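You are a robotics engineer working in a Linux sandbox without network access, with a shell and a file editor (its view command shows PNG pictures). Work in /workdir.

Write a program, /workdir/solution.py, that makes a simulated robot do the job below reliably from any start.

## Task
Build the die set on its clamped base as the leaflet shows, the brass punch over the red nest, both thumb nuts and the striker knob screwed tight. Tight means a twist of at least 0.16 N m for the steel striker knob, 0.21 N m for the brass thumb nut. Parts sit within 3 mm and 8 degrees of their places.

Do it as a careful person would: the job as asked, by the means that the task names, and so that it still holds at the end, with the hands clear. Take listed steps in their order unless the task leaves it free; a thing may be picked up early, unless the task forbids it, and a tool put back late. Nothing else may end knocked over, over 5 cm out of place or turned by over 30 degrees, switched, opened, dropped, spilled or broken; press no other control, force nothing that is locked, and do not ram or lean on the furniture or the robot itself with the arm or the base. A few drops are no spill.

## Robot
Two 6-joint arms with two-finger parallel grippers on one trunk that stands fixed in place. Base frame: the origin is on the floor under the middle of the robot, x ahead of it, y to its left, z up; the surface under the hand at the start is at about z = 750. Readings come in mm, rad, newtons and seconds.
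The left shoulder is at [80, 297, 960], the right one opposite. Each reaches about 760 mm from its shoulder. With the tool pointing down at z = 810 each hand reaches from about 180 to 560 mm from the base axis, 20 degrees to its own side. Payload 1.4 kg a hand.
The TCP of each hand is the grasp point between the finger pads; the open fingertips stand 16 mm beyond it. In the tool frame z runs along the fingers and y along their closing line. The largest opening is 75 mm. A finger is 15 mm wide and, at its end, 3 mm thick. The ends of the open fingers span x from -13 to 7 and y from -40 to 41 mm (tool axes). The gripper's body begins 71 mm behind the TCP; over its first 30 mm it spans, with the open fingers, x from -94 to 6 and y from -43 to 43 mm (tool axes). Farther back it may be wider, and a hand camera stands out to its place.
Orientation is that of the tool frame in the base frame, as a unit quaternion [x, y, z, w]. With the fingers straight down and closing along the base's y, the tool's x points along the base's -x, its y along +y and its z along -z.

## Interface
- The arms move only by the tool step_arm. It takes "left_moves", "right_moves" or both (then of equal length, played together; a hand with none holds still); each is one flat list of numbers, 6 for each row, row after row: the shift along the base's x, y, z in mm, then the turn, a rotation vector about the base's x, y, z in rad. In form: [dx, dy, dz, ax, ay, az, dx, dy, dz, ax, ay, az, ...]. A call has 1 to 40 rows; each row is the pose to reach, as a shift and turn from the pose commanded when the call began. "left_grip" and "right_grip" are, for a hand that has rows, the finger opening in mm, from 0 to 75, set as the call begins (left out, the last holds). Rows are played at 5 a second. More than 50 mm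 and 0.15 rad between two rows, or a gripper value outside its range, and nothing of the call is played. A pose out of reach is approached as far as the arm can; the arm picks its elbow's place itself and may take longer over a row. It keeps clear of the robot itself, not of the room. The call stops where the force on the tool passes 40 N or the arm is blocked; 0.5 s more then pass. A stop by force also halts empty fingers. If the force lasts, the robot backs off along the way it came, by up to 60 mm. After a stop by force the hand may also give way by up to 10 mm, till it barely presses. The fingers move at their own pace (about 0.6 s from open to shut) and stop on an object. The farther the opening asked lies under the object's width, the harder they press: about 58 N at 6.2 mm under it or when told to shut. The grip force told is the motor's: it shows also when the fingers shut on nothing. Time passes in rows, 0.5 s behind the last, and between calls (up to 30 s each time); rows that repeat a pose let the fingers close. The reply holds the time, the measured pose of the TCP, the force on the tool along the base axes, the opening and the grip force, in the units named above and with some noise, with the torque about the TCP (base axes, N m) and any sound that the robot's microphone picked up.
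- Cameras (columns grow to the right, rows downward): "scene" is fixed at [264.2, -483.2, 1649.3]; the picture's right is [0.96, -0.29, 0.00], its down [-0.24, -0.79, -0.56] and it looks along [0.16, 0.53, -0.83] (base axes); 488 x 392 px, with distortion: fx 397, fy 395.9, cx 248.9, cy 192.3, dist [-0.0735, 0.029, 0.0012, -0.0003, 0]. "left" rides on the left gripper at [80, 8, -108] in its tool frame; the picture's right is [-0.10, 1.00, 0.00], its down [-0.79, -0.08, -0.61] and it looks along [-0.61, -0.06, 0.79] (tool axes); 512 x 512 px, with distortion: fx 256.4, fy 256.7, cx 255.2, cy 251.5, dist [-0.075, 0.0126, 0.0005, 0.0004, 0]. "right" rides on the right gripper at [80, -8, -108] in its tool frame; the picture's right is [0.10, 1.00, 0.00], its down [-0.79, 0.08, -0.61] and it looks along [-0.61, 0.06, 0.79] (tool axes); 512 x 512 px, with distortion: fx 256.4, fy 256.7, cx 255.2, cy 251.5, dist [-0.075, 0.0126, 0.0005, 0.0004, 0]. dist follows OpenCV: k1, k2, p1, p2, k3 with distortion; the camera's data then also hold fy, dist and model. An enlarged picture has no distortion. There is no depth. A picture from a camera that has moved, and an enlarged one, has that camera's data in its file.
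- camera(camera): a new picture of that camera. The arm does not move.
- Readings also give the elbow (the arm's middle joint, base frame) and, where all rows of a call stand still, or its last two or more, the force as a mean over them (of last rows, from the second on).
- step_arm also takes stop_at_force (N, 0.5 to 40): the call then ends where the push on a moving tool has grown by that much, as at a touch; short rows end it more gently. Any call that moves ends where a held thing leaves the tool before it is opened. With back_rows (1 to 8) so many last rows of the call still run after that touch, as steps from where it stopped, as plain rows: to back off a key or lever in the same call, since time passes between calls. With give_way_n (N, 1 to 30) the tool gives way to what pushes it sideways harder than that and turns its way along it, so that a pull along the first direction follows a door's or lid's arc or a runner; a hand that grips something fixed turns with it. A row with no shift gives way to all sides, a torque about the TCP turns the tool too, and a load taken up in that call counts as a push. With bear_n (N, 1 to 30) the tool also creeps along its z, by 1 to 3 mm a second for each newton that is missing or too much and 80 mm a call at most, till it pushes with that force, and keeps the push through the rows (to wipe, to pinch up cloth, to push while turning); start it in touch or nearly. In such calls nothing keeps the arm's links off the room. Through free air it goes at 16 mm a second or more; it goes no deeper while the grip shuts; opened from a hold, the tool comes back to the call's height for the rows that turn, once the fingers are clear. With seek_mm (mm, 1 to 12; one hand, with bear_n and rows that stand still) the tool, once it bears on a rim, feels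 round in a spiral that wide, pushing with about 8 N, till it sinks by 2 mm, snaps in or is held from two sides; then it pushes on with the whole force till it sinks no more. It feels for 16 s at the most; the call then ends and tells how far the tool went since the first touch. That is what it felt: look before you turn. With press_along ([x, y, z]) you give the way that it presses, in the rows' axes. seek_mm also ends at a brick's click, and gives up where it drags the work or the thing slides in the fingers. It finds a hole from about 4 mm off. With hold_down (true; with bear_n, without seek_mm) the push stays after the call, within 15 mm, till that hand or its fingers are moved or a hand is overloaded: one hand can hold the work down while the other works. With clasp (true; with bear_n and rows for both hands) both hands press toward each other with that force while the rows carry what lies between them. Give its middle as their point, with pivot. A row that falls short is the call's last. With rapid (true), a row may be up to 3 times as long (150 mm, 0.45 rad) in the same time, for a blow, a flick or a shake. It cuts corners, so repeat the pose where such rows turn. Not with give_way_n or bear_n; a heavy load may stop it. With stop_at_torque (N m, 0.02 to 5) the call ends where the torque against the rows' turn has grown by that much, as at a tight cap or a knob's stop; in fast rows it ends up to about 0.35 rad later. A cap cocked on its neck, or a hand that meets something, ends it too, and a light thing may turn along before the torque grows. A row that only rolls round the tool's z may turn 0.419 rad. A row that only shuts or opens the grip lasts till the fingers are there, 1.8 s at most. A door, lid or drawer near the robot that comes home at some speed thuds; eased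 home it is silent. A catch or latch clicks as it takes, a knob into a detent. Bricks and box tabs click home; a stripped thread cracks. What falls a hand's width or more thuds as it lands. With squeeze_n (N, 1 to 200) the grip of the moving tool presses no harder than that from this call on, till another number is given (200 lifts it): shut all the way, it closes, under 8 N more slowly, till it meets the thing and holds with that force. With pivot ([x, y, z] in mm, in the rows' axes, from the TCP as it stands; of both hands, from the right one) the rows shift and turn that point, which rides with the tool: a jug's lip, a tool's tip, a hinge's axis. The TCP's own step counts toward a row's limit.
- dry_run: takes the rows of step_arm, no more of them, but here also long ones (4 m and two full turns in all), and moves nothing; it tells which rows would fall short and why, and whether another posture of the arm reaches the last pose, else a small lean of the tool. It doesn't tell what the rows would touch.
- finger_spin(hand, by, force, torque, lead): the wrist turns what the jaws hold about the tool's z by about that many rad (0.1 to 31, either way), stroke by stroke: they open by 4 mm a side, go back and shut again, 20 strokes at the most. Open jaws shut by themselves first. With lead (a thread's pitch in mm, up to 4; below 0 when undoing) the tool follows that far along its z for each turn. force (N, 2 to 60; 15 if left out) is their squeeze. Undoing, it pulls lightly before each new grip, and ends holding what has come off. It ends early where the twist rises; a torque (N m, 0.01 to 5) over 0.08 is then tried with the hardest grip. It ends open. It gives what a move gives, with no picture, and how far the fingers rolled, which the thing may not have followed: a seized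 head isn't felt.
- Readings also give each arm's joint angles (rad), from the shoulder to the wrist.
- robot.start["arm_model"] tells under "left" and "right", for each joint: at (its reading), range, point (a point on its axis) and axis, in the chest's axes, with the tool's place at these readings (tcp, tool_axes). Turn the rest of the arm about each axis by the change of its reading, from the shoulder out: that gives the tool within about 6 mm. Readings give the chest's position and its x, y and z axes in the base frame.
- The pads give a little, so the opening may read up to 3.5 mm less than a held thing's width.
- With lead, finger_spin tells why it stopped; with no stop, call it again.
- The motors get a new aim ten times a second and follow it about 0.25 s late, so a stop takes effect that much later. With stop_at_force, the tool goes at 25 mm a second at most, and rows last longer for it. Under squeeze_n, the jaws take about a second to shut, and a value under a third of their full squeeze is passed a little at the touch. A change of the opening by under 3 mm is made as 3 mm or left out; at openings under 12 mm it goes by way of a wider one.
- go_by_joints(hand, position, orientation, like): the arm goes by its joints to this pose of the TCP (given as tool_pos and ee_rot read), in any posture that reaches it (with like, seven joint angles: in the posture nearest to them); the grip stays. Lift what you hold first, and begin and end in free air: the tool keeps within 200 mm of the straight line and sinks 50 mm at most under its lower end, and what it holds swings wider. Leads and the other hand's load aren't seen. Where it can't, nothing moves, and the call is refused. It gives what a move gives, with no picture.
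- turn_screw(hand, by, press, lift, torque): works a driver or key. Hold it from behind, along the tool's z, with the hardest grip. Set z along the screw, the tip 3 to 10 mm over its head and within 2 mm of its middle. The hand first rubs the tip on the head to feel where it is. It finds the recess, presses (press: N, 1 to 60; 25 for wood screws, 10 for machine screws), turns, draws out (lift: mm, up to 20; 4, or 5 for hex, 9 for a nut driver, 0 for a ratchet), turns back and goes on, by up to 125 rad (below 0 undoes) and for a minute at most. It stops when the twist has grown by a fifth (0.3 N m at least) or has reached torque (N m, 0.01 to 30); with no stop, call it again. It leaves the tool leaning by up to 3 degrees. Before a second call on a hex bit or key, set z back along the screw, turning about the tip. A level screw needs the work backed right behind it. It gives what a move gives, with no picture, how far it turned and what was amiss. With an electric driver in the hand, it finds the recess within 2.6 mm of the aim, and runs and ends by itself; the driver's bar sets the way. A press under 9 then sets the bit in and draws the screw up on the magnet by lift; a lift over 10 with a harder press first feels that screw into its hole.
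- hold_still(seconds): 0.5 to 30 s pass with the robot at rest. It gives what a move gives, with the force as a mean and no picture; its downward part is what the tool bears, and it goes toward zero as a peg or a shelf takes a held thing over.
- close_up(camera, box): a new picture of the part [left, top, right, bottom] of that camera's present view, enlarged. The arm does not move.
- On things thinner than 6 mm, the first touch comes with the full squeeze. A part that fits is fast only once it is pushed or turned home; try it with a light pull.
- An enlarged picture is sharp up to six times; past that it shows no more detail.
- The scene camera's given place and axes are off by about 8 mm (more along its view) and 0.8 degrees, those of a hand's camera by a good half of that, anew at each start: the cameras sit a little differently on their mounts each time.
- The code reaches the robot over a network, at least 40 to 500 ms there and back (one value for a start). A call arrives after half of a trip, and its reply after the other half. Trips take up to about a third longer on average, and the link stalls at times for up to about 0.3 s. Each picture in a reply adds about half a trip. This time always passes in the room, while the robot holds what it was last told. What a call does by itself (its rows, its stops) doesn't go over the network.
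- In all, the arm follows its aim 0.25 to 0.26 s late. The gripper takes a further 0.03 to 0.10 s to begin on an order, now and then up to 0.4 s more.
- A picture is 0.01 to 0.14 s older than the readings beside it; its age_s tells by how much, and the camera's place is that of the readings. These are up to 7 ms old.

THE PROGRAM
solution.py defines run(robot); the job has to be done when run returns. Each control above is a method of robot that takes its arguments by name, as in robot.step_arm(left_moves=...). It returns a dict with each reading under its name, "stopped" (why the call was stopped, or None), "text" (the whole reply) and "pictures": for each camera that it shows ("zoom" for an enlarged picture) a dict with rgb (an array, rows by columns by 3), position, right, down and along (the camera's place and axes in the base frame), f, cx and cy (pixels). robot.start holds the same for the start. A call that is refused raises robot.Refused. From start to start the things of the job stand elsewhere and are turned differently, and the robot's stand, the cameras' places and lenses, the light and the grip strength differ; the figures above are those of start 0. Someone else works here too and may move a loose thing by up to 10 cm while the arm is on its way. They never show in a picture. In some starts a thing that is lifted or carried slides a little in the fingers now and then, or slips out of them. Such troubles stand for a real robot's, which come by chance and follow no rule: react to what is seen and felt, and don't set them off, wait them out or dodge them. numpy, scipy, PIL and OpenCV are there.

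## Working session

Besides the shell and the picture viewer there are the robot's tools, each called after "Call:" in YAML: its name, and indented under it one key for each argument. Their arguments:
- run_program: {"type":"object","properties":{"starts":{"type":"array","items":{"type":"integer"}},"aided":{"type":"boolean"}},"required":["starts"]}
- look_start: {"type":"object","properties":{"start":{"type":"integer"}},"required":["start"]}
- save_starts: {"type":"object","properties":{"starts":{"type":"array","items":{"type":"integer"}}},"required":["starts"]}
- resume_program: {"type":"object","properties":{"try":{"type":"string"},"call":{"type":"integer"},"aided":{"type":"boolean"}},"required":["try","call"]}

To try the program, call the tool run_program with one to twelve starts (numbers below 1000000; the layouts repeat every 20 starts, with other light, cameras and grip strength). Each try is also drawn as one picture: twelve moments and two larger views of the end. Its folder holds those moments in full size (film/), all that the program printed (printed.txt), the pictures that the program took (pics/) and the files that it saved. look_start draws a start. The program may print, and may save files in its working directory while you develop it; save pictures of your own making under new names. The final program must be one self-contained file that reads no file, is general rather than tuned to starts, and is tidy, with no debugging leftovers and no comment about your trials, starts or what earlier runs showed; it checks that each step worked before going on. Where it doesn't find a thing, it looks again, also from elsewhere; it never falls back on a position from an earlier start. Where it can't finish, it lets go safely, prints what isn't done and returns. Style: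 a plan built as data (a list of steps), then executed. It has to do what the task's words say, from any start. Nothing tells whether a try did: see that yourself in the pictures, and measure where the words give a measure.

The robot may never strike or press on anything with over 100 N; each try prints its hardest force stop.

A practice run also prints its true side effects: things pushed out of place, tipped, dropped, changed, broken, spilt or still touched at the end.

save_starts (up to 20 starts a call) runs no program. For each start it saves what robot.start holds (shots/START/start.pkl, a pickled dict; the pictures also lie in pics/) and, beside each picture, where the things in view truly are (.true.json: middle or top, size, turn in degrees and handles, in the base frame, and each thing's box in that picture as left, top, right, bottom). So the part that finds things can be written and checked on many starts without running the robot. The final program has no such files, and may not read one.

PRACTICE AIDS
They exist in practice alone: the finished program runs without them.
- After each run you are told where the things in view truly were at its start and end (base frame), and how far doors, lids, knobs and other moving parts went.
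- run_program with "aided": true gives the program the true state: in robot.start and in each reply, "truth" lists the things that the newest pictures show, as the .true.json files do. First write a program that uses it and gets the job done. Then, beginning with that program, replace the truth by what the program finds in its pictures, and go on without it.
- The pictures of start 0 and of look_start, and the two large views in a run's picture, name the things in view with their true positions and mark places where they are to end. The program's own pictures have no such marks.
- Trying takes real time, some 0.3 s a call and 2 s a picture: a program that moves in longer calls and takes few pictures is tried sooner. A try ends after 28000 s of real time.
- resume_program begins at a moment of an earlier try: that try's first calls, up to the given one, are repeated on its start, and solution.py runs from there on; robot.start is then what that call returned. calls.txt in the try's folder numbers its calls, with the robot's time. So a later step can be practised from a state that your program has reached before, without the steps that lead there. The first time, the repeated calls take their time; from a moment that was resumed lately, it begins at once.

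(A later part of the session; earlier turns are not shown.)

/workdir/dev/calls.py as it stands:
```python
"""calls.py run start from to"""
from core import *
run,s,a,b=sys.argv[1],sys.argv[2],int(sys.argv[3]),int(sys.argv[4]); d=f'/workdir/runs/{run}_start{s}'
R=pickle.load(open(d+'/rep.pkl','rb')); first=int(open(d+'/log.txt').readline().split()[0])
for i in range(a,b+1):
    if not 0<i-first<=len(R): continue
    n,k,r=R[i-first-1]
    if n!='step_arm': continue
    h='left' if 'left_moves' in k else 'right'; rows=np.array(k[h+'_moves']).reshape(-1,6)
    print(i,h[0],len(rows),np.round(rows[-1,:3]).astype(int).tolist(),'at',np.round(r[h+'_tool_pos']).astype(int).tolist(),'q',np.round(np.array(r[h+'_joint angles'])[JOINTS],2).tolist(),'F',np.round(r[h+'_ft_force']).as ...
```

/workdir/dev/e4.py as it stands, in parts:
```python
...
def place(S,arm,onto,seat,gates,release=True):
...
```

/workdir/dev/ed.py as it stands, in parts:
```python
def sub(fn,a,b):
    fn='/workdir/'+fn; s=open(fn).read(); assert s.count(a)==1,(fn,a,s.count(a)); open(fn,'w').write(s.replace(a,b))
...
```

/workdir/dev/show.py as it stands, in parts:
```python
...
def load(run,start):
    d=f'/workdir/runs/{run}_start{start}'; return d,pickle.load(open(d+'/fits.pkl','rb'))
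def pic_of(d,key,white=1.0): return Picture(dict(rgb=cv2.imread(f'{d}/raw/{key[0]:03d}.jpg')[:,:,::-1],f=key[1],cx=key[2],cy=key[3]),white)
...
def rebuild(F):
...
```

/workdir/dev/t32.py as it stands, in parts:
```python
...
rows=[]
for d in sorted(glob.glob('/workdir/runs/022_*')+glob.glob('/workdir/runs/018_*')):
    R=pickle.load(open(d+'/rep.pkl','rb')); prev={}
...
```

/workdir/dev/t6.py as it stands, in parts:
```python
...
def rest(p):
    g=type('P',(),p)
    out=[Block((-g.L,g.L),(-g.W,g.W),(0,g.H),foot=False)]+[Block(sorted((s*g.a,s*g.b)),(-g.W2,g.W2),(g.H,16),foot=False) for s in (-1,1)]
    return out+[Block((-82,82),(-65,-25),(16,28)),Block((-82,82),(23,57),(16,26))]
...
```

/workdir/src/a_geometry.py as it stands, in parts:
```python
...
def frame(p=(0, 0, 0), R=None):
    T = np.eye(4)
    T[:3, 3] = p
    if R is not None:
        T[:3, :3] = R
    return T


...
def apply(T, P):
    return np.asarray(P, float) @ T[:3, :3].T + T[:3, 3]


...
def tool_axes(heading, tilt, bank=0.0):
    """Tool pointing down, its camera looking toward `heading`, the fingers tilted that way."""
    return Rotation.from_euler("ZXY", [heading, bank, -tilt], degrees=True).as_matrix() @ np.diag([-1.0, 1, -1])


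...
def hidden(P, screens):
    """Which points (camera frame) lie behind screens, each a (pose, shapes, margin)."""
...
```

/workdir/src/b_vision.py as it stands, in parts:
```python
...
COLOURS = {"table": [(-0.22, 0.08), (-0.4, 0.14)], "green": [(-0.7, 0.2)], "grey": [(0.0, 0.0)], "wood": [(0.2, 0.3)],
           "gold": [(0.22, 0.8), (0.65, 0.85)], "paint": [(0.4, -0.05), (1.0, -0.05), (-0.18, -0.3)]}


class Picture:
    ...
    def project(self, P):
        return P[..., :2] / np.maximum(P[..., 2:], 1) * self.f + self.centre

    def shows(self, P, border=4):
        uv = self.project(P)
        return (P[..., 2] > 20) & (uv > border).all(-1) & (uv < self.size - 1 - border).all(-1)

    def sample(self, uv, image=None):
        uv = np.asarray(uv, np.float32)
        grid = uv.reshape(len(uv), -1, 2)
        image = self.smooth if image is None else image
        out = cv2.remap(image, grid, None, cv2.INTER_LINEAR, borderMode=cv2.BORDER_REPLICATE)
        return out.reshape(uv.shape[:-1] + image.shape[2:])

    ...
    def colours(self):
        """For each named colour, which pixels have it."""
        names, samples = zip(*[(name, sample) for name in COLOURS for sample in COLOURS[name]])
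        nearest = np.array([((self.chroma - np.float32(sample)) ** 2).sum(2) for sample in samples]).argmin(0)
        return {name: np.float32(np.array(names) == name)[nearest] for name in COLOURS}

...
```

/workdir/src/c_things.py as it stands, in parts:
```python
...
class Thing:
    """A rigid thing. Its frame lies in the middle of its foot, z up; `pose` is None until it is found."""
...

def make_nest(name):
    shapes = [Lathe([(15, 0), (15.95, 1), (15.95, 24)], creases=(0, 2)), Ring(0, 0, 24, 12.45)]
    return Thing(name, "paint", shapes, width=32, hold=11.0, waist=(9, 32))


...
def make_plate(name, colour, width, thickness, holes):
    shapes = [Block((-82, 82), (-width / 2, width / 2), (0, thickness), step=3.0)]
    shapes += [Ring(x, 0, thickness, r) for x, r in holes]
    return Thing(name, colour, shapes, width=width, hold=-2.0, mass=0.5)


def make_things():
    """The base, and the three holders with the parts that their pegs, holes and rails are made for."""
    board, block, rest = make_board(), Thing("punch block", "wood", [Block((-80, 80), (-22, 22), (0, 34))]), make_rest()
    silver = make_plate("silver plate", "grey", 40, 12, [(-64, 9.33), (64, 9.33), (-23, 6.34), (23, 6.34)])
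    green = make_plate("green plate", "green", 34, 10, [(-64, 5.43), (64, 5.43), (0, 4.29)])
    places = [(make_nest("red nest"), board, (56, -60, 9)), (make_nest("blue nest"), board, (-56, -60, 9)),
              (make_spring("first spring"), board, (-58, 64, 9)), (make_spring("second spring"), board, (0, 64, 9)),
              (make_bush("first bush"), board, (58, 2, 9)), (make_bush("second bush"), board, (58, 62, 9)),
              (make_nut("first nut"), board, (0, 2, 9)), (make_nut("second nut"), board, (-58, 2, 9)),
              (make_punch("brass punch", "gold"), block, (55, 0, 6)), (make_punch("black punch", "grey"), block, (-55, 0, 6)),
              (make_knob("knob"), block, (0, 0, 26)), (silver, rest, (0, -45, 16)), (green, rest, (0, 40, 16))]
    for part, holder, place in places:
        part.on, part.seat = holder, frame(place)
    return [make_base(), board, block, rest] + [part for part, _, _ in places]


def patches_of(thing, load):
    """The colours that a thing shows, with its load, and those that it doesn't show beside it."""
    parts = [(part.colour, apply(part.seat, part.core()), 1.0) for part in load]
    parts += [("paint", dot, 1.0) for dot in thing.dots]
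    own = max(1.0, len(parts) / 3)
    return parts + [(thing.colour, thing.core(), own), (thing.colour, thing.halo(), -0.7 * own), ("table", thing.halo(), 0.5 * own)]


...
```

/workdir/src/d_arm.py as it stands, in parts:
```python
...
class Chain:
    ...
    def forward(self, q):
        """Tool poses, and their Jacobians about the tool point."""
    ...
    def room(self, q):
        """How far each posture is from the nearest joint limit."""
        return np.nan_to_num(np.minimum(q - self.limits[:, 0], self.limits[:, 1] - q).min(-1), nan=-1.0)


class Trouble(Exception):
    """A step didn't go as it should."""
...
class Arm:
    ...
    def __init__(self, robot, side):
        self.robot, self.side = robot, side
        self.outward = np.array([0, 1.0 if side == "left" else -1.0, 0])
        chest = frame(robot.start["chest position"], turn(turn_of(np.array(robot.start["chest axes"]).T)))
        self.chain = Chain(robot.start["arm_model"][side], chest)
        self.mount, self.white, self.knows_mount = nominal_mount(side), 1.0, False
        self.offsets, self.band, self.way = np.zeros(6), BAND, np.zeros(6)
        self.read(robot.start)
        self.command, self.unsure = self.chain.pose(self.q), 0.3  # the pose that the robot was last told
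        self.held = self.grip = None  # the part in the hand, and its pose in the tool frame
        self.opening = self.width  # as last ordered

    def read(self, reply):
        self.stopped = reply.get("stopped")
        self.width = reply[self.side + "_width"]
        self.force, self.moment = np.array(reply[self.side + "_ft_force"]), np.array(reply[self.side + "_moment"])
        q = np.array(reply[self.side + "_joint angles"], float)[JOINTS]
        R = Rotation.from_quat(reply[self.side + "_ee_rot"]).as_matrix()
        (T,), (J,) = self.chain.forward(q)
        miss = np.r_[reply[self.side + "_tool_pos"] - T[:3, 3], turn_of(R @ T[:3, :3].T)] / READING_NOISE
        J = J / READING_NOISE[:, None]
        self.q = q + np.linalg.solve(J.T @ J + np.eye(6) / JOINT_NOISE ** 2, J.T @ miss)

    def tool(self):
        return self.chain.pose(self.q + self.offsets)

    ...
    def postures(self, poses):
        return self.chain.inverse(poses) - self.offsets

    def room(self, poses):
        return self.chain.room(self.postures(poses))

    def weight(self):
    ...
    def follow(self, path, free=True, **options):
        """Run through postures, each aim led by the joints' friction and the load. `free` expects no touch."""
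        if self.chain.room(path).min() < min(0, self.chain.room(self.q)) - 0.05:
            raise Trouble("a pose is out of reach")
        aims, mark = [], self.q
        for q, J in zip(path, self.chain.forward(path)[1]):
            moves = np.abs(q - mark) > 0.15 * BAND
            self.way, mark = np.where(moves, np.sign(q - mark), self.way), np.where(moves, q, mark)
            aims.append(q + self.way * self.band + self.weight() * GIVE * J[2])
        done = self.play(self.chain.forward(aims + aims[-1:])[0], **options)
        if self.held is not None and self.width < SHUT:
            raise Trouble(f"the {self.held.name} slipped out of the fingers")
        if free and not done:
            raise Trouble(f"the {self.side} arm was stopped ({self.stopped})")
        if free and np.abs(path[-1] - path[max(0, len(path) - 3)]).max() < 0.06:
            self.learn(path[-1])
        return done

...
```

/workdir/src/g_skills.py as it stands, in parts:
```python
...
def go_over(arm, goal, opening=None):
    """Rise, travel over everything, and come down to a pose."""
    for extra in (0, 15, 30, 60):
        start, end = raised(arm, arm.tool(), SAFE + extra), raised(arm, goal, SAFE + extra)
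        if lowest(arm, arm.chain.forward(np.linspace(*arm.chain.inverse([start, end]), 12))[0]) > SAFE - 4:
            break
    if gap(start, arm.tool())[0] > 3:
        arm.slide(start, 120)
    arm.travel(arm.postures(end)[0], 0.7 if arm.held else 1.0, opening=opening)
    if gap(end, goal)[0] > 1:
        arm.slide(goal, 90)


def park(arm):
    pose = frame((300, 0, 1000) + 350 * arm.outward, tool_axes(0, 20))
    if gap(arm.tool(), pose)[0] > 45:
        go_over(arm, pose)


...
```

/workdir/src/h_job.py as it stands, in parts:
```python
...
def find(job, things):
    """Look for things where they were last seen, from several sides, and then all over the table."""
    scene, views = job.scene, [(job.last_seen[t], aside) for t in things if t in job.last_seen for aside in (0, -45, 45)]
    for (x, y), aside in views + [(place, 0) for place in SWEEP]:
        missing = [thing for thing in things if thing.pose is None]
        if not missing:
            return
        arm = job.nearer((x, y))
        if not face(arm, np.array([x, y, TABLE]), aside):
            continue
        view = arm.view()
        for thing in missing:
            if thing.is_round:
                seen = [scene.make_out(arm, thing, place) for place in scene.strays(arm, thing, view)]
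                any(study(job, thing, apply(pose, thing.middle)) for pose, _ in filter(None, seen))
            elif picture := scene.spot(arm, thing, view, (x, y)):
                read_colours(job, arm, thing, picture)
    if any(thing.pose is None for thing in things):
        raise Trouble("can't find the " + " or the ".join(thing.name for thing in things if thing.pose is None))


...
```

```bash
cd /workdir && cat dev/core.py; cat dev/mock.py; cat dev/lg.sh; cut -c1-190 runs/024_start0/log.txt | grep -v "fit#" | head -120
```

```text
import glob as _g
for _f in sorted(_g.glob('/workdir/src/*.py')):
    exec(compile(open(_f).read(),_f,'exec'))
import pickle,sys,time,json
from plot import *
np.set_printoptions(suppress=True,linewidth=200,precision=2)
def cam_pose(p):
    R=np.c_[p['right'],p['down'],p['along']]
    return frame(p['position'],Rotation.from_matrix(R).as_matrix())
def draw(pic,items,screens=(),scale=1):
    im=cv2.resize(pic.rgb[:,:,::-1].copy(),None,fx=scale,fy=scale,interpolation=cv2.INTER_CUBIC)
    for X,shapes in items:
        for t in trace([pic],X,*showing(X,shapes,list(screens)),6):
            m,l=t.nearest(X,1.5)
            for uv,a in zip(t.uv,l):
                cv2.circle(im,tuple(int(x) for x in np.rint(((uv+.5)*scale-.5)*16)),int(14*max(1,scale*.7)),(255,255,0) if a>0.4 else (255,0,255),-1,cv2.LINE_AA,4)
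    return im
def ray_plane(pic,C,uv,z):
    d=C[:3,:3]@np.r_[(np.array(uv)-pic.centre)/pic.f,1]
    return C[:3,3]+d*(z-C[2,3])/d[2]
"""smoke test: ideal arms, blind fits"""
import sys,os,importlib,json,glob
os.makedirs('/workdir/tmp/mock',exist_ok=True); os.chdir('/workdir/tmp/mock'); sys.path.insert(0,'/workdir/dev')
import core
from core import *
core.fit=lambda pictures,X,shapes,doubt,screens=(): Fit(X,doubt@np.eye(6)*.5,.7,99)
class Mock:
    class Refused(Exception): pass
    def __init__(s,n):
        s.start=pickle.load(open(f'/workdir/shots/{n}/start.pkl','rb')); tr={}
        for f in glob.glob(f'/workdir/shots/{n}/pics/*.true.json'):
            for t in json.load(open(f))['things']: tr[t['name'],tuple(t['centre'])]=t
        s.start['truth']=list(tr.values()); s.r={k:v for k,v in s.start.items() if k!='pictures'}; s.r['text']=''
        s.a={h:Arm(s,h) for h in ('left','right')}; s.T={h:a.tool() for h,a in s.a.items()}; s.pics=0; s.calls=0
    def step_arm(s,**k):
        s.calls+=1
        for h in s.a:
            if h+'_moves' not in k: continue
            rows=np.array(k[h+'_moves']).reshape(-1,6); assert len(rows)<=40 and np.isfinite(rows).all(); T0=prev=s.T[h]
            for r in rows:
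                T=frame(T0[:3,3]+r[:3],turn(r[3:])@T0[:3,:3]); d,a=gap(T,prev); m=3 if k.get('rapid') else 1; assert d<=50*m and a<=8.59*m,(d,a); prev=T
                J=dbg.JOB[0]
                if J and J.scene.standing():
                    A=J.arms[h=='right']; near=[t for t in J.scene.standing() if t.width and norm(apply(t.pose,UP*(t.hold+t.height)/2)-T[:3,3])<45]
                    c=clearance([T],s.r[h+"_width"],J.scene.points(near),1)[0] if T[2,3]<930 else 9
                    if A.held is not None and len(rows)>8:
                        P=np.vstack([apply(t.pose,t.skin) for t in J.scene.standing()]); P=apply(inv(T@A.grip),P)
                        c2=min(x.distance(P).min() for x in A.held.solids)
                        if c2<3 and norm(rows[-1,:2])>6: dbg.log('HELD NEAR',float(c2),T[:3,3])
                    if c<2: dbg.log('NEAR',float(c),T[:3,3])
            s.T[h]=T; q=s.a[h].chain.inverse(T)[0]; s.r['t']+=len(rows)*.2+.7
            s.r.update({h+'_tool_pos':T[:3,3].tolist(),h+'_ee_rot':Rotation.from_matrix(T[:3,:3]).as_quat().tolist(),h+'_joint angles':np.insert(q,2,0).tolist()})
            if h+'_grip' in k: s.r[h+'_width']=k[h+'_grip'] if k[h+'_grip']>0 else W[0]
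        s.r["stopped"]="torque" if "stop_at_torque" in k else None
        return dict(s.r)
    def hold_still(s,seconds): s.r['t']+=seconds; return dict(s.r)
    def close_up(s,camera,box):
        assert min(box)>=0 and max(box)<=512; z=512/(box[2]-box[0]); s.pics+=1
        return dict(text='',pictures={'zoom':dict(rgb=np.zeros((512,512,3),np.uint8),f=256*z,cx=(256-box[0])*z,cy=(256-box[1])*z)})
import dbg
dbg.PICS[0]=False; core.GIVE=core.GIVE*0; core.BAND=core.BAND*.01
W=[0]; CUR=[None]
_catch=core.Way.catch; core.Way.catch=lambda w: (_catch(w),True)[1]
_sw=core.swing_round; core.swing_round=lambda arm,axis,pose,a,b,*r,**k: _sw(arm,axis,pose,a,a-12 if k.get('stop_at_torque',0)>.25 else b,*r,**k)
_m=core.measure; core.measure=lambda *a: _m(*a)*0
def matches(picture,camera,patches,middle,reach,floor):
    thing=sys._getframe(1).f_locals['thing']; tr={t['name']:t for t in CUR[0].start['truth']}; n=CUR[0].n
    T=lambda k: flat(*tr[k]['centre'][:2],750,tr[k]['yaw'])
    if thing.name=='base': P=flat(483,-89 if n==15 else 11,750,-90)
    else:
        k,part={'peg board':('red nest','red nest'),'punch block':('brass punch','brass punch'),'plate rest':('silver punch plate','silver plate')}[thing.name]
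        P=T(k)@inv(frame(dbg.JOB[0].scene[part].seat[:3,3]*(1,1,0)))
    if norm(P[:2,3]-middle)<150: yield 1,P
core.colour_matches=matches
core.warmth=lambda arm,picture,points: points[0,1] if points[0,0]<470 else -points[0,1]
core.read_colours=lambda job,*a: setattr(job,'red_side',-1)
for name in ('pick','tighten'):
    def hook(f):
        def g(job,a,b,*r): W[0]=(b if f.__name__!='tighten' else job.scene[a]).width; return f(job,a,b,*r)
        return g
    old=getattr(core,name); new=hook(old); setattr(core,name,new)
    core.PLAN=[s._replace(skill=new) if s.skill is old else s for s in core.PLAN]
def summary(n):
    near={}; tilts=[]
    for l in open(f'log{n}.txt'):
        w=l.split()
        if len(w)<3: continue
        if w[2]=='STEP': st=int(w[3])
        if 'NEAR' in w: k=(st,w[2][0]); near[k]=min(near.get(k,9),float(w[w.index('NEAR')+1]))
        if w[2]=='approach': tilts.append(w[6])
    return ' '.join(tilts),{k:v for k,v in near.items() if v<0.5}
if __name__=='__main__':
    for n in sys.argv[1:]:
        dbg.LOGF=open(f'log{n}.txt','w'); dbg.REP.clear(); dbg.FITS.clear()
        r=CUR[0]=Mock(int(n)); r.n=int(n); t=time.time(); dbg.run(r); print(n,int(r.r['t']),r.calls,[l[18:100] for l in open(f'log{n}.txt') if 'PRINT' in l][:3],summary(n))
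#!/bin/bash
# lg.sh run start from to [grep args]
d=$(ls -d /workdir/runs/$1_start$2 | tail -1); a=$3; b=$4; shift 4
awk -v a=$a -v b=$b '$1>=a && $1<=b {$2="";print}' $d/log.txt | sed 's/, /,/g; s/  */ /g; s/\.0\b//g' | { if [ $# -gt 0 ]; then grep "$@"; else cat; fi; } | cut -c1-${W:-170}
   0    0.0 STEP 0 find the base and the parts cpu 0
  20   32.7 STEP 1 take the measure of the arms cpu 3
  33   62.5 STEP 2 red nest in the pocket by the red dot cpu 4
  33   62.5  grip red nest left head -75 tilt 50 bank 0 in part 50
  43   83.0  picked 30.2 off [-0.6, 0.0, -0.3] [0.2, -0.1, -0.1]
  45   91.3 DROP red nest [434.4, 97.0, 934.9]
  46   92.7    !! step_arm  ['heard: thud']
  48   95.1 PRINT red nest in the pocket by the red dot: the red nest slipped out of the fingers
  49   96.6    TRUTH red nest [281.0, 267.0, 762.0] -154.0 0
  51  100.2    strays#18 red nest [[445.0, 30.0, 779.0]] r 22 [([281.0, 267.0, 762.0], -154.0, 0)]
  52  100.2    out#19 l red nest True at [445.0, 30.0, 779.0] -> [443.0, 38.0, 788.0] axis [-0.95, 0.03, -0.33] 0.64/27 axis [0.95, -0.03, 0.33] 0.53/4 r 23
  54  107.7    out#20 l red nest True at [443.0, 38.0, 788.0] -> [448.0, 47.0, 794.0] axis [-1.0, 0.03, -0.09] 0.68/35 axis [1.0, -0.03, 0.09] 0.41/-10 r 24
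  56  119.2    out#22 l red nest True at [448.0, 47.0, 794.0] -> [439.0, 50.0, 801.0] axis [-0.93, 0.02, -0.38] 0.65/29 axis [0.93, -0.02, 0.38] 0.53/4 r 25
  58  128.8    out#25 l red nest True at [439.0, 50.0, 801.0] -> [443.0, 51.0, 795.0] axis [-0.96, 0.02, -0.28] 0.65/29 axis [0.96, -0.02, 0.28] 0.56/8 r 26
  58  128.8  grip red nest right head 14 tilt 26 bank 19 in part 269
  62  150.6 PRINT red nest in the pocket by the red dot: the red nest isn't where it was
  66  162.9    strays#28 red nest [[448.0, 29.0, 778.0], [448.0, -16.0, 778.0]] r 28 [([281.0, 267.0, 762.0], -154.0, 0)]
  67  162.9    out#29 l red nest True at [448.0, 29.0, 778.0] -> [445.0, 21.0, 787.0] axis [-0.92, 0.02, -0.4] 0.68/34 axis [0.92, -0.02, 0.4] 0.47/-3 r 29
  68  162.9    out#30 l red nest False at [448.0, -16.0, 778.0] -> [448.0, -17.0, 778.0] axis [-0.92, 0.02, -0.4] 0.52/3 axis [0.92, -0.02, 0.4] 0.37/-14 r 30
  70  176.0    out#31 l red nest True at [445.0, 21.0, 787.0] -> [449.0, 26.0, 808.0] axis [-1.0, 0.02, -0.07] 0.68/34 axis [1.0, -0.02, 0.07] 0.56/9 r 31
  72  187.2    out#33 l red nest True at [449.0, 27.0, 810.0] -> [439.0, 40.0, 807.0] axis [-0.92, 0.01, -0.39] 0.62/24 axis [-0.01, 0.0, 1.0] 0.49/-1 r 32
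  74  194.5    out#35 l red nest True at [439.0, 40.0, 807.0] -> [447.0, 32.0, 788.0] axis [-0.96, 0.02, -0.29] 0.65/29 axis [0.96, -0.02, 0.29] 0.54/5 r 33
  74  194.5  grip red nest right head 40 tilt 34 bank 34 in part 250
  81  219.3 PRINT red nest in the pocket by the red dot: the red nest isn't where it was
  87  236.5    strays#41 red nest [[460.0, 17.0, 779.0]] r 38 [([281.0, 267.0, 762.0], -154.0, 0)]
  88  236.5    out#42 l red nest True at [460.0, 17.0, 779.0] -> [454.0, 25.0, 795.0] axis [-0.93, 0.03, -0.37] 0.65/30 axis [0.93, -0.03, 0.37] 0.57/9 r 39
  90  245.2    out#43 l red nest True at [454.0, 25.0, 795.0] -> [456.0, 29.0, 801.0] axis [-1.0, 0.04, -0.08] 0.65/29 axis [1.0, -0.04, 0.08] 0.51/2 r 40
  92  255.3    out#45 l red nest True at [456.0, 29.0, 801.0] -> [455.0, 28.0, 789.0] axis [-0.92, 0.02, -0.4] 0.63/25 axis [0.92, -0.02, 0.4] 0.52/3 r 41
  94  264.2    out#47 l red nest True at [456.0, 28.0, 788.0] -> [454.0, 30.0, 792.0] axis [-0.95, 0.03, -0.32] 0.68/34 axis [0.95, -0.03, 0.32] 0.56/8 r 42
  96  270.7    out#50 l red nest True at [454.0, 30.0, 792.0] -> [456.0, 34.0, 793.0] axis [-0.97, 0.03, -0.22] 0.66/31 axis [0.97, -0.03, 0.23] 0.55/7 r 43
  98  278.1    out#53 l red nest True at [455.0, 36.0, 796.0] -> [456.0, 31.0, 788.0] axis [-0.92, 0.02, -0.38] 0.67/34 axis [0.92, -0.02, 0.38] 0.55/7 r 44
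 100  287.3    strays#56 red nest [] r 45 [([281.0, 267.0, 762.0], -154.0, 0)]
 102  292.6    strays#57 red nest [[384.0, 221.0, 768.0], [458.0, -31.0, 780.0], [459.0, 15.0, 780.0], [475.0, 382.0, 758.0]] r 46 [([281.0, 267.0, 762.0], -154.0, 0)]
 103  292.6    out#58 l red nest True at [384.0, 221.0, 768.0] -> [373.0, 220.0, 773.0] axis [-0.03, 0.04, 1.0] 0.78/55 axis [0.06, 0.07, -1.0] 0.68/30 r 47
 104  292.6    out#59 l red nest True at [458.0, -31.0, 780.0] -> [453.0, -19.0, 787.0] axis [-0.9, 0.03, -0.43] 0.67/34 axis [-0.09, -0.0, -1.0] 0.59/14 r 48
 105  292.6    out#60 l red nest True at [459.0, 15.0, 780.0] -> [488.0, 15.0, 764.0] axis [-0.05, -0.01, -1.0] 0.63/18 axis [0.9, -0.03, 0.43] 0.54/6 r 49
 106  292.6    out#61 l red nest True at [475.0, 382.0, 758.0] -> [478.0, 386.0, 766.0] axis [0.0, -0.59, -0.8] 0.77/27 axis [-0.0, 0.6, 0.8] 0.49/0 r 50
 108  314.9    out#62 l red nest True at [373.0, 220.0, 773.0] -> [374.0, 223.0, 775.0] axis [-0.03, -0.02, 1.0] 0.85/64 r 51
 110  323.5    out#64 l red nest True at [374.0, 223.0, 775.0] -> [373.0, 225.0, 776.0] axis [-0.04, -0.0, 1.0] 0.84/61 r 52
 110  323.5  grip red nest right head 20 tilt 41 bank 0 in part 39
 120  352.1  picked 30.7 off [2.0, 0.1, -0.2] [0.2, 1.1, -0.0]
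 122  360.8    TRUTH bronze bush [571.0, 119.0, 761.0] 10.0 99
 122  360.8    TRUTH brass thumb nut [448.0, 256.0, 766.0] -52.0 0
 122  360.8    TRUTH brass thumb nut [466.0, 137.0, 766.0] 12.0 0
 122  360.8    !! step_arm stopped in row 33 (right hand): the force on the tool passed its limit []
 122  360.8 PRINT red nest in the pocket by the red dot: the right arm was stopped (stopped in row 33 (right hand): the force on the tool passed its limit at 40 N (the readings are from afte
 127  369.4   look miss [-2.0, 2.3, 27.5] lean 8.41 w 30.1
 127  369.4  approach head 108 tilt 40 bank 0
 130  372.1   look miss [-0.2, 1.5, 15.0] lean 0.19 w 30.1
 134  379.4   aim 8 0 aside [-0.0, -0.0] trim [4.0, -4.0, -3.4] miss [-0.9, 1.8, 12.1]
 135  380.8   down 6.5 True miss [-0.3, 2.6, 6.9] F [3.6, 2.6, 4.9]
 136  382.2   down 4.0 True miss [-1.8, 1.9, 6.3] F [7.0, 2.8, 8.3]
 137  383.9   down 0.0 False miss [-1.9, 1.6, 5.1] F [-5.0, -3.3, 10.9]
 140  385.7   look miss [1.2, 2.4, 11.2] lean 1.45 w 30.1
 144  392.1   aim 8 1 aside [0.0, -0.0] trim [1.7, -4.0, -0.3] miss [0.3, 1.3, 9.7]
 145  393.5   down 6.5 True miss [-0.6, 1.8, 7.8] F [4.7, 1.3, 1.4]
 146  394.9   down 4.0 True miss [-0.7, 1.7, 7.0] F [-8.3, -4.5, 2.7]
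 147  396.3   down 0.0 False miss [-1.2, 1.1, 6.1] F [-6.3, -6.4, 7.9]
 150  397.9   look miss [0.6, 2.5, 13.3] lean 1.64 w 30.1
 154  404.0   aim 8 2 aside [-0.1, 0.1] trim [3.8, -4.0, -0.2] miss [-1.4, 2.6, 9.8]
 155  405.4   down 6.5 True miss [-1.1, 2.9, 7.5] F [10.0, 5.1, 1.8]
 156  406.9   down 4.0 True miss [-0.7, 2.4, 6.8] F [-4.9, -3.1, 2.3]
 157  408.3   down 0.0 False miss [-0.8, 2.6, 5.5] F [6.8, 2.9, 9.2]
 160  410.1   look miss [3.9, -1.1, 15.2] lean 0.76 w 30.1
 164  416.7   aim 8 3 aside [-0.3, -0.3] trim [1.2, -4.0, -1.3] miss [-0.6, 0.5, 9.7]
 165  418.2   down 6.5 True miss [-2.2, 1.0, 6.6] F [2.6, 1.2, 1.9]
 166  419.6   down 4.0 True miss [-2.3, 1.0, 5.7] F [4.7, 2.0, 5.4]
 167  421.0   down 0.0 False miss [-2.5, 0.6, 4.6] F [-5.7, -5.7, 9.1]
 170  422.6   look miss [-0.4, 2.1, 12.3] lean 1.46 w 30.1
 174  429.0   aim 8 4 aside [0.8, 0.4] trim [3.3, -4.0, 1.1] miss [0.2, 2.4, 9.7]
 175  430.4   down 6.5 True miss [0.9, 2.7, 8.3] F [-6.0, -2.6, -1.9]
 176  431.8   down 4.0 True miss [0.2, 2.5, 7.2] F [-2.1, -1.9, 1.3]
 177  433.2   down 0.0 False miss [-0.0, 2.7, 5.3] F [-6.3, -4.3, 5.7]
 180  434.8   look miss [2.9, -0.8, 14.3] lean 0.81 w 30.1
 184  441.5   aim 8 5 aside [-1.0, -0.1] trim [1.5, -3.4, -0.2] miss [-2.0, 1.7, 8.2]
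 185  442.7   down 6.5 True miss [-3.0, 1.0, 6.2] F [1.3, 0.7, 2.1]
 186  443.9   down 4.0 True miss [-3.2, 0.6, 5.6] F [7.4, 3.6, 6.4]
 187  445.4   down 0.0 False miss [-3.1, 0.3, 4.6] F [1.6, -0.4, 7.9]
 190  447.0   look miss [-1.8, 2.5, 13.9] lean 1.6 w 30.1
 194  453.6   aim 8 6 aside [0.6, -0.4] trim [3.2, -4.0, -0.5] miss [1.9, 2.4, 10.1]
 195  455.0   down 6.5 True miss [0.3, 1.4, 7.7] F [2.8, 1.3, 1.2]
 196  456.4   down 4.0 True miss [0.4, 1.5, 6.3] F [4.3, 0.8, 4.1]
 197  457.8   down 0.0 False miss [-0.1, 1.4, 4.9] F [-5.0, -4.8, 6.9]
 200  459.4   look miss [2.1, 1.4, 12.3] lean 1.46 w 30.1
 203  464.6   aim 8 7 aside [0.6, 0.9] trim [1.2, -2.6, -0.7] miss [1.0, 0.8, 9.0]
 204  466.0   down 6.5 True miss [0.4, 0.7, 6.1] F [-7.8, -5.3, 0.8]
 205  467.7   down 4.0 True miss [0.0, 0.2, 4.7] F [7.4, 4.2, 4.5]
 206  469.2   down 0.0 True miss [0.2, -0.0, -0.6] F [-9.3, -4.4, 2.6]
 207  470.9   down 2.5 True miss [0.9, -0.1, 1.8] F [-8.4, -4.9, -1.4]
 208  472.3   down -1.0 True miss [1.7, 0.5, -1.4] F [-4.1, -2.4, 2.7]
 209  473.8   down -3.0 True miss [0.4, -0.3, -1.4] F [-6.7, -3.8, 2.5]
 210  474.8    TRUTH blue nest [484.0, 33.0, 772.0] 33.0 0
 213  476.8  measured red nest [0.1, 0.1, -0.6] [([281.0, 267.0, 762.0], -154.0, 0)]
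 213  476.8 STEP 3 blue nest in the pocket by the blue dot cpu 128
 213  476.8  grip blue nest left head -95 tilt 40 bank 0 in part 40
 218  497.4 PRINT blue nest in the pocket by the blue dot: the peg board isn't where it was
 258  576.8 PRINT blue nest in the pocket by the blue dot: can't find the peg board
 297  653.8 PRINT blue nest in the pocket by the blue dot: can't find the peg board
 336  730.9 PRINT blue nest in the pocket by the blue dot: can't find the peg board
 375  807.4 PRINT blue nest in the pocket by the blue dot: can't find the peg board
 415  883.8 PRINT blue nest in the pocket by the blue dot: can't find the peg board
 455  960.3 PRINT blue nest in the pocket by the blue dot: can't find the peg board
 495 1037.1 PRINT blue nest in the pocket by the blue dot: can't find the peg board
 495 1037.1 STEP 18 hands clear cpu 172
 496 1042.5 PRINT Not done: blue nest in the pocket by the blue dot; first spring on its post; second spring on its post; first bush on its spring; second bush on its spring; silver plate on
```

View /workdir/start0/pics/000_scene.png

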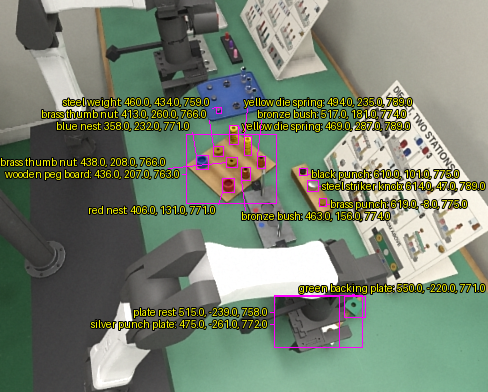

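```bash
cd /workdir && grep -l "slipped\|leaves\|left the" runs/0{17,18,19,20,21,22}_*/log.txt; grep -n "slipped\|left the\|thud" runs/0{17,18,19,20,21,22}_*/log.txt | cut -c1-260 | head -20; ls runs/024_start0 runs/023_start103; cat runs/023_start103/printed.txt
```

```text
runs/022_start70/log.txt
runs/022_start70/log.txt:394: 569 1108.5    !! step_arm stopped in row 9 (left hand): the held thing left the tool; the comman ['heard: thud']
runs/022_start70/log.txt:395: 569 1108.5 PRINT second thumb nut on its post: the second nut slipped out of the fingers
runs/023_start103:
calls.txt
film
film.png
pics
printed.txt
solution.py

runs/024_start0:
calls.txt
film
film.png
fits.pkl
log.txt
pics
printed.txt
raw
rep.pkl
solution.py
st
The die set is built.
```

```bash
cd /workdir && W=200 dev/lg.sh 022 70 555 600 | head -40; python3 dev/calls.py 022 70 562 570 2>/dev/null | cut -c1-220
```

```text
556 fit#153 l base share 0.65 n 615 moved [-0.9,1,1.9] [0.1,-0.3,0.3] r [151]
557 fit#154 l first nut share 0.87 n 76 moved [-1,-1,1.4] [0.1,-0.1,0] r [152]
557 measured first nut [-0.2,-0.2,1.2] [([481,315,766],-102,0),([484,74,876],88,0)]
557 STEP 14 second thumb nut on its post cpu 41
557 grip second nut left head 79 tilt 25 bank 0
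561 fit#155 l peg board share 0.91 n 156 moved [-0.1,0.4,-1.4] [-0,0.2,-0.2] r [153]
562 fit#156 l second nut share 0.87 n 76 moved [0.8,-0.3,1.1] [-0,0,-0] r [154]
564 fit#157 l second nut share 0.88 n 85 moved [1.6,0.3,0] [0,-0.1,-0.1] r [155]
568 fit#158 l held second nut share 0.87 n 67 moved [0.1,-0.1,-0.2] [0.2,0.2,-0] r [156]
568 picked 29 off [-0.1,0.2,-1.9] [0.3,-0.3,-0.2]
569 !! step_arm stopped in row 9 (left hand): the held thing left the tool; the comman ['heard: thud']
569 PRINT second thumb nut on its post: the second nut slipped out of the fingers
570 TRUTH brass thumb nut [418,329,766] -102 180
575 fit#159 l second nut share 0.68 n 38 moved [-3,-3.7,2.4] [0.1,-0.1,-0] r [158]
575 grip second nut left head 79 tilt 25 bank 0
578 fit#160 l second nut share 0.64 n 56 moved [-0.3,-0.2,2.1] [0,-0,-0.1] r [159]
580 fit#161 l second nut share 0.58 n 42 moved [-0.7,-0,0.2] [-0.1,0,0] r [160]
584 fit#162 l held second nut share 0.54 n 42 moved [-0.3,-1.8,0.1] [-0.8,0.1,0] r [161]
584 fit#163 l held second nut share 0.55 n 43 moved [-0.4,-2.2,0.4] [-1,0.2,0] r [161]
584 fit#164 l held second nut share 0.55 n 42 moved [-0.4,-2.3,0.4] [-0.9,0.2,0] r [161]
584 picked 29 off [0.1,0.1,1.5] [0.4,0.8,-0.3]
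589 fit#165 l held second nut share 0.57 n 44 moved [-0.2,-1.5,0.9] [0.4,-0.1,-0] r [162,163]
589 fit#166 l held second nut share 0.58 n 44 moved [-0.5,-2.1,1.4] [0.7,-0.1,-0] r [162,163]
589 fit#167 l held second nut share 0.58 n 44 moved [-0.3,-1.6,1] [0.5,-0.1,-0] r [162,163]
589 fit#168 l base share 0.7 n 421 moved [3.6,-2.7,-1.3] [-0.3,-0.4,0] r [162,163]
589 look miss [-0.6,3.9,32.3] lean 0.9 w 29
589 approach head -38 tilt 26 bank 0
592 fit#169 l held second nut share 0.6 n 46 moved [-0.3,-1.4,0.9] [0.2,-0,-0] r [164,165]
592 fit#170 l held second nut share 0.6 n 45 moved [-0.4,-1.5,1] [0.2,-0,-0] r [164,165]
592 fit#171 l held second nut share 0.6 n 46 moved [-0.4,-1.6,1] [0.2,-0,-0] r [164,165]
592 fit#172 l base share 0.65 n 419 moved [0.2,0.3,1.2] [0.2,-0.1,0.1] r [164,165]
592 look miss [-2,-1.7,16.2] lean 0.75 w 29
596 aim 16 0 aside [0,0] trim [1.1,1.1,1.2] miss [-1.2,-1.6,17]
597 down 14.5 True miss [1.3,1.2,16.4] F [-2.9,2,0.1]
598 down 12 True miss [-1.1,-0.8,10.6] F [6.9,-5.6,5.1]
599 down 9.5 True miss [-0.1,-0.2,10.1] F [-8.6,7.4,-3.2]
563 l 8 [0, -1, -52] at [481, 310, 797] q [0.02, 0.66, 1.68, 0.69, 1.95, 1.43] F [0, 0, 2] w 44.5 
565 l 6 [0, -1, -16] at [480, 310, 780] q [0.03, 0.69, 1.7, 0.64, 1.95, 1.43] F [-1, 0, 3] w 44.5 
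566 l 1 [0, 0, 0] at [480, 310, 780] q [0.02, 0.7, 1.7, 0.64, 1.95, 1.42] F [-7, 1, 2] w 29.0 
567 l 9 [-1, 1, 39] at [480, 311, 814] q [0.02, 0.63, 1.66, 0.75, 1.95, 1.42] F [2, 0, -3] w 29.0 
569 l 11 [-2, 0, 102] at [479, 310, 914] q [0.03, 0.51, 1.44, 1.09, 1.95, 1.42] F [1, 1, -2] w 0.0 stopped in row 9 (
570 l 1 [0, 0, 0] at [478, 310, 913] q [0.03, 0.51, 1.44, 1.09, 1.95, 1.42] F [0, 0, 0] w 30.1 
```

```bash
cd /workdir && grep -h "PRINT\|TRUTH" runs/022_start6[1-9]/log.txt | grep -v "built" | grep -B1 -A2 PRINT | cut -c1-150 | head -40; grep -c . runs/022_*/printed.txt | head -0; for d in runs/017_* runs/018_* runs/022_*; do grep -H "isn't where" $d/log.txt | cut -c1-150; done
```

```text
  72  169.7    TRUTH blue nest [375.0, 245.0, 771.0] -85.0 0
  75  169.7 PRINT blue nest in the pocket by the blue dot: the blue nest isn't where it was
 106  239.4    TRUTH blue nest [484.0, -13.0, 772.0] -64.0 0
 147  319.8    TRUTH yellow die spring [484.0, 74.0, 798.0] -68.0 0
--
 310  652.8    TRUTH silver punch plate [484.0, 10.0, 842.0] -90.0 0
 326  691.5 PRINT brass punch over the red nest: a pose is out of reach
 345  728.0    TRUTH brass punch [485.0, 33.0, 839.0] -30.0 0
 394  823.4    TRUTH black punch [484.0, -13.0, 839.0] -88.0 0
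--
 726 1939.2    TRUTH steel striker knob [484.0, 10.0, 877.0] -64.0 0
  59  108.0 PRINT red nest in the pocket by the red dot: the red nest sticks above its place
  74  128.1 PRINT red nest in the pocket by the red dot: the red nest sticks above its place
  97  156.5 PRINT red nest in the pocket by the red dot: the red nest sticks above its place
 113  177.9 PRINT red nest in the pocket by the red dot: the red nest sticks above its place
 131  201.1    TRUTH red nest [484.0, 33.0, 772.0] 12.0 0
 164  259.5    TRUTH blue nest [484.0, -13.0, 772.0] 71.0 0
--
 384  606.4    TRUTH silver punch plate [484.0, 10.0, 842.0] -90.0 0
 391  625.1 PRINT brass punch over the red nest: the left arm was stopped (stopped in row 2 (left hand): the force on the tool passed its limit at 40 
 395  631.9 PRINT brass punch over the red nest: the left arm was stopped (stopped in row 5 (left hand): the force on the tool passed its limit at 40 
 398  637.9 PRINT brass punch over the red nest: the left arm was stopped (stopped in row 6 (left hand): the force on the tool passed its limit at 40 
 400  641.1 PRINT brass punch over the red nest: the left arm was stopped (stopped in row 2 (left hand): the force on the tool passed its limit at 40 
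 402  645.5 PRINT brass punch over the red nest: the left arm was stopped (stopped in row 6 (left hand): the force on the tool passed its limit at 40 
  59  125.3    TRUTH red nest [484.0, 33.0, 772.0] 10.0 0
  92  191.1    TRUTH blue nest [485.0, -13.0, 772.0] 110.0 0
--
 582 1358.7    TRUTH brass thumb nut [484.0, -54.0, 879.0] 171.0 0
 767 1769.6 PRINT striker knob in the green plate: the knob doesn't take its thread
 846 1905.3    TRUTH steel striker knob [483.0, 10.0, 881.0] -149.0 0
 889 2082.3    TRUTH steel striker knob [484.0, 10.0, 877.0] 97.0 0
--
 295  554.4    TRUTH silver punch plate [485.0, 10.0, 842.0] -90.0 0
 300  568.5 PRINT brass punch over the red nest: the right arm was stopped (stopped in row 24 (right hand): the force on the tool passed its limit at 
 330  619.0    TRUTH brass punch [484.0, 33.0, 839.0] -70.0 0
 363  679.1    TRUTH black punch [485.0, -13.0, 839.0] -168.0 0
--
  57  121.1    TRUTH red nest [485.0, 33.0, 772.0] 10.0 0
  87  178.8 PRINT blue nest in the pocket by the blue dot: the blue nest sticks above its place
 104  204.7    TRUTH blue nest [484.0, -13.0, 772.0] -59.0 0
runs/018_start40/log.txt:  71  109.3 PRINT blue nest in the pocket by the blue dot: the blue nest isn't where it was
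runs/018_start55/log.txt:  71  115.2 PRINT blue nest in the pocket by the blue dot: the peg board isn't where it was
runs/018_start55/log.txt: 325  450.9 PRINT black punch over the blue nest: the punch block isn't where it was
runs/022_start62/log.txt:  75  169.7 PRINT blue nest in the pocket by the blue dot: the blue nest isn't where it was
runs/022_start67/log.txt: 193  360.2 PRINT first bush on its spring: the first bush isn't where it was
runs/022_start73/log.txt:  74  134.0 PRINT blue nest in the pocket by the blue dot: the blue nest isn't where it was
```

```bash
cd /workdir && cat dev/ed.py; python3 - <<'E'
import pickle
R=pickle.load(open('runs/024_start0/rep.pkl','rb'))
for i,(n,k,r) in enumerate(R):
    for key in r:
        if 'reach' in key: print(i,key,'=>',str(r[key])[:300])
E
```

```text
def sub(fn,a,b):
    fn='/workdir/'+fn; s=open(fn).read(); assert s.count(a)==1,(fn,a,s.count(a)); open(fn,'w').write(s.replace(a,b))
def block(fn,start,end,new):
    """replace from the line that begins with start up to the one that begins with end"""
    fn='/workdir/'+fn; s=open(fn).read(); i=s.index(start); j=s.index(end,i+1) if end else len(s); open(fn,'w').write(s[:i]+new+s[j:])
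120 right hand out of reach, approached as far as the arm can => row 3 (row 3: the arm would meet the other arm; short by 17.0 mm and 0.0 rad)
```

```bash
cd /workdir && python3 dev/calls.py 024 0 116 124 | cut -c1-200; python3 - <<'E'
import pickle,numpy as np
R=pickle.load(open('runs/024_start0/rep.pkl','rb'))
n,k,r=R[120]; print(np.array(k['right_moves']).reshape(-1,6).round(2)[:,:3].tolist()); print(r['text'][:1500])
E
```

```text
117 r 6 [0, 2, -16] at [345, 245, 804] q [1.18, 1.14, 0.89, 0.49, 2.05, 0.63] F [-3, -8, 0] w 46.1 
118 r 1 [0, 0, 0] at [345, 247, 804] q [1.18, 1.14, 0.88, 0.49, 2.05, 0.63] F [0, 0, 2] w 30.7 
119 r 9 [1, -1, 42] at [344, 246, 839] q [1.18, 1.1, 0.83, 0.59, 2.05, 0.62] F [2, 7, -2] w 30.7 
121 r 11 [-15, -33, 131] at [343, 243, 848] q [1.18, 1.08, 0.84, 0.61, 2.05, 0.62] F [4, 10, -2] w 30.7 
122 r 40 [134, -192, 9] at [417, 107, 832] q [0.7, 1.09, 0.82, 1.0, 0.83, -1.12] F [-11, -9, 2] w 30.1 stopped in row 33 
123 r 11 [-12, -14, 102] at [411, 97, 934] q [0.69, 0.99, 0.62, 1.29, 0.83, -1.13] F [-10, -6, -2] w 30.1 
124 r 10 [63, -67, 3] at [473, 29, 933] q [0.53, 0.96, 0.66, 1.31, 0.87, -1.38] F [10, 4, 1] w 30.1 
[[-1.23, -2.58, 0.68], [-2.35, -4.76, 10.01], [-4.08, -8.15, 24.54], [-6.21, -10.85, 44.47], [-8.67, -15.64, 64.76], [-9.0, -21.84, 85.73], [-11.22, -26.18, 104.02], [-12.98, -29.64, 118.54], [-14.11, -31.86, 127.85], [-14.5, -32.62, 131.06], [-14.5, -32.62, 131.06]]
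t: 353.8
left_tool_pos: [287.4, 353.5, 995.6]
left_ee_rot: [-0.022, 0.989, -0.011, 0.148]
left_ft_force: [1.4, 0.6, 0.0]
left_moment: [0.06, -0.02, 0.0]
left_width: 74.8
left_grasp_force: 0.1
left_joint angles: [-0.257, -0.244, 0.0, 1.967, 1.134, 1.482, -0.201]
left_elbow: [18.1, 289.1, 1216.0]
right_tool_pos: [343.0, 242.6, 848.0]
right_ee_rot: [-0.184, 0.91, 0.092, 0.36]
right_ft_force: [3.5, 9.8, -1.8]
right_moment: [0.05, 0.01, -0.04]
right_width: 30.7
right_grasp_force: 58.8
right_joint angles: [1.178, 1.077, 0.0, 0.838, 0.607, 2.047, 0.623]
right_elbow: [157.0, -67.0, 1085.0]
right hand out of reach, approached as far as the arm can: row 3 (row 3: the arm would meet the other arm; short by 17.0 mm and 0.0 rad)
right joints allow a turn about the tool's z of: [1.396, 0.0]
chest position: [0.2, 0.1, 959.9]
chest axes: [[1.0, 0.0, 0.0], [0.0, 1.0, 0.0], [0.0, 0.0, 1.0]]
```

```bash
cd /workdir/dev && python3 - <<'E'
from ed import *
sub('src/d_arm.py','''        self.stopped = reply.get("stopped")
''','''        self.stopped = reply.get("stopped") or next((reply[key] for key in reply if "out of reach" in key), None)
''')
sub('src/d_arm.py','''        self.outward = np.array([0, 1.0 if side == "left" else -1.0, 0])
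''','''        self.outward = np.array([0, 1.0 if side == "left" else -1.0, 0])
        self.rest = frame((300, 0, 1000) + 350 * self.outward, tool_axes(0, 20))
''')
sub('src/d_arm.py','''        return self.chain.room(self.postures(poses))
''','''        """How far tool poses are from the joints' limits; none if hand or wrist come near the other hand's resting place."""
        poses, other = np.reshape(poses, (-1, 4, 4)), self.rest[:2, 3] * (1, -1)
        apart = np.min([norm(poses[:, :2, 3] - back * poses[:, :2, 2] - other, axis=1) for back in (0, 200)], axis=0)
        return np.where(apart > 200, self.chain.room(self.postures(poses)), -1.0)
''')
sub('src/d_arm.py','''        if free and not done:
            raise Trouble(f"the {self.side} arm was stopped ({self.stopped})")
''','''        if free and (not done or gap(*self.chain.forward([self.q, path[-1]])[0])[0] > 45):
            raise Trouble(f"the {self.side} arm didn't get where it was sent ({self.stopped})")
''')
sub('src/g_skills.py','''            break
    if gap(start''','''            break
    else:
        raise Trouble(f"the {arm.side} arm has no safe way")
    if gap(start''')
sub('src/g_skills.py','''    pose = frame((300, 0, 1000) + 350 * arm.outward, tool_axes(0, 20))
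    if gap(arm.tool(), pose)[0] > 45:
        go_over(arm, pose)
''','''    if gap(arm.tool(), arm.rest)[0] > 45:
        go_over(arm, arm.rest)
''')
sub('src/b_vision.py','''"paint": [(0.4, -0.05), (1.0, -0.05), (-0.18, -0.3)]}
''','''"red": [(0.4, -0.05), (1.0, -0.05)], "blue": [(-0.18, -0.3)]}
COLOURS["paint"] = COLOURS["red"] + COLOURS["blue"]
''')
sub('src/b_vision.py','''        names, samples = zip(*[(name, sample) for name in COLOURS for sample in COLOURS[name]])
''','''        samples = [sample for name in COLOURS for sample in COLOURS[name]]
''')
sub('src/b_vision.py','''np.float32(np.array(names) == name)[nearest]''','''np.float32([sample in COLOURS[name] for sample in samples])[nearest]''')
sub('src/c_things.py','def make_nest(name):','def make_nest(name, colour):')
sub('src/c_things.py','Thing(name, "paint", shapes','Thing(name, colour, shapes')
sub('src/c_things.py','make_nest("red nest")','make_nest("red nest", "red")')
sub('src/c_things.py','make_nest("blue nest")','make_nest("blue nest", "blue")')
sub('src/c_things.py','''    parts = [(part.colour, apply(part.seat''','''    parts = [("paint" if "nest" in part.name else part.colour, apply(part.seat''')
E
cat > t35.py <<'E'
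from show import *
import glob,collections
def fill(pic,X,part,screens):
    P=apply(X,part.middle+0.8*(part.skin-part.middle)); P=P[~hidden(P,screens)&pic.shows(P)]
    if len(P)<3: return None
    return {c:pic.sample(pic.project(P),pic.colours[c]).mean() for c in COLOURS if c!='paint'}
st=collections.defaultdict(list)
for d in sorted(glob.glob('/workdir/runs/022_*'))+['/workdir/runs/024_start0']:
    FS=pickle.load(open(d+'/fits.pkl','rb')); T={t.name:t for t in make_things()}
    for k,F in enumerate(FS):
        if F['name'] in T and T[F['name']].is_round and F['by'] in('sight','make_out') and F['share']>.55:
            if F['by']=='sight' and F['poses'][F['name']][1] not in ('peg board','punch block'): continue
            shapes,screens=rebuild(F); f=fill(pic_of(d,F['pics'][0],F['white']),F['X'],T[F['name']],screens)
            if f is None: continue
            if F['by']=='make_out': print(k,F['name'],'%.2f'%F['share'],{c:round(float(v),2) for c,v in f.items() if v>.1})
            else: st[F['name'].replace('first ','').replace('second ','')].append([f[T[F['name']].colour]]+list(f.values()))
print([c for c in COLOURS])
for n,v in st.items(): v=np.array(v); print(n,len(v),np.percentile(v[:,0],[0,5,25,50]),v[:,1:].mean(0))
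E
python3 t35.py
```

```text
19 red nest 0.64 {'grey': 0.9}
20 red nest 0.68 {'grey': 0.87, 'red': 0.13}
22 red nest 0.65 {'grey': 1.0}
25 red nest 0.65 {'grey': 1.0}
29 red nest 0.68 {'grey': 0.84, 'red': 0.16}
31 red nest 0.68 {'grey': 0.9}
33 red nest 0.62 {'grey': 0.9, 'red': 0.1}
35 red nest 0.65 {'grey': 0.89, 'red': 0.11}
42 red nest 0.65 {'grey': 0.9, 'red': 0.1}
43 red nest 0.65 {'grey': 0.9}
45 red nest 0.63 {'grey': 0.84, 'red': 0.16}
47 red nest 0.68 {'grey': 0.85, 'red': 0.15}
50 red nest 0.66 {'grey': 0.85, 'red': 0.15}
53 red nest 0.67 {'grey': 0.84, 'red': 0.16}
58 red nest 0.78 {'blue': 1.0}
59 red nest 0.67 {'grey': 0.84, 'blue': 0.16}
60 red nest 0.63 {'grey': 1.0}
61 red nest 0.77 {'blue': 1.0}
62 red nest 0.85 {'blue': 1.0}
64 red nest 0.84 {'blue': 1.0}
['table', 'green', 'grey', 'wood', 'gold', 'red', 'blue', 'paint']
red nest 26 [1. 1. 1. 1.] [0. 0. 0. 0. 0. 1. 0.]
blue nest 21 [1. 1. 1. 1.] [0. 0. 0. 0. 0. 0. 1.]
spring 48 [0.9  0.92 0.98 0.99] [0.   0.   0.   0.02 0.98 0.   0.  ]
bush 46 [0.8  0.82 0.86 0.92] [0.   0.   0.   0.04 0.9  0.05 0.  ]
brass punch 26 [0.86 0.91 1.   1.  ] [0.   0.   0.   0.02 0.98 0.   0.  ]
black punch 22 [0.53 0.54 0.6  0.64] [0.   0.   0.63 0.36 0.   0.   0.  ]
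nut 44 [0.22 0.32 0.99 1.  ] [0.   0.   0.06 0.04 0.9  0.   0.  ]
knob 21 [0.46 0.48 0.54 0.56] [0.09 0.   0.58 0.33 0.   0.   0.  ]
```

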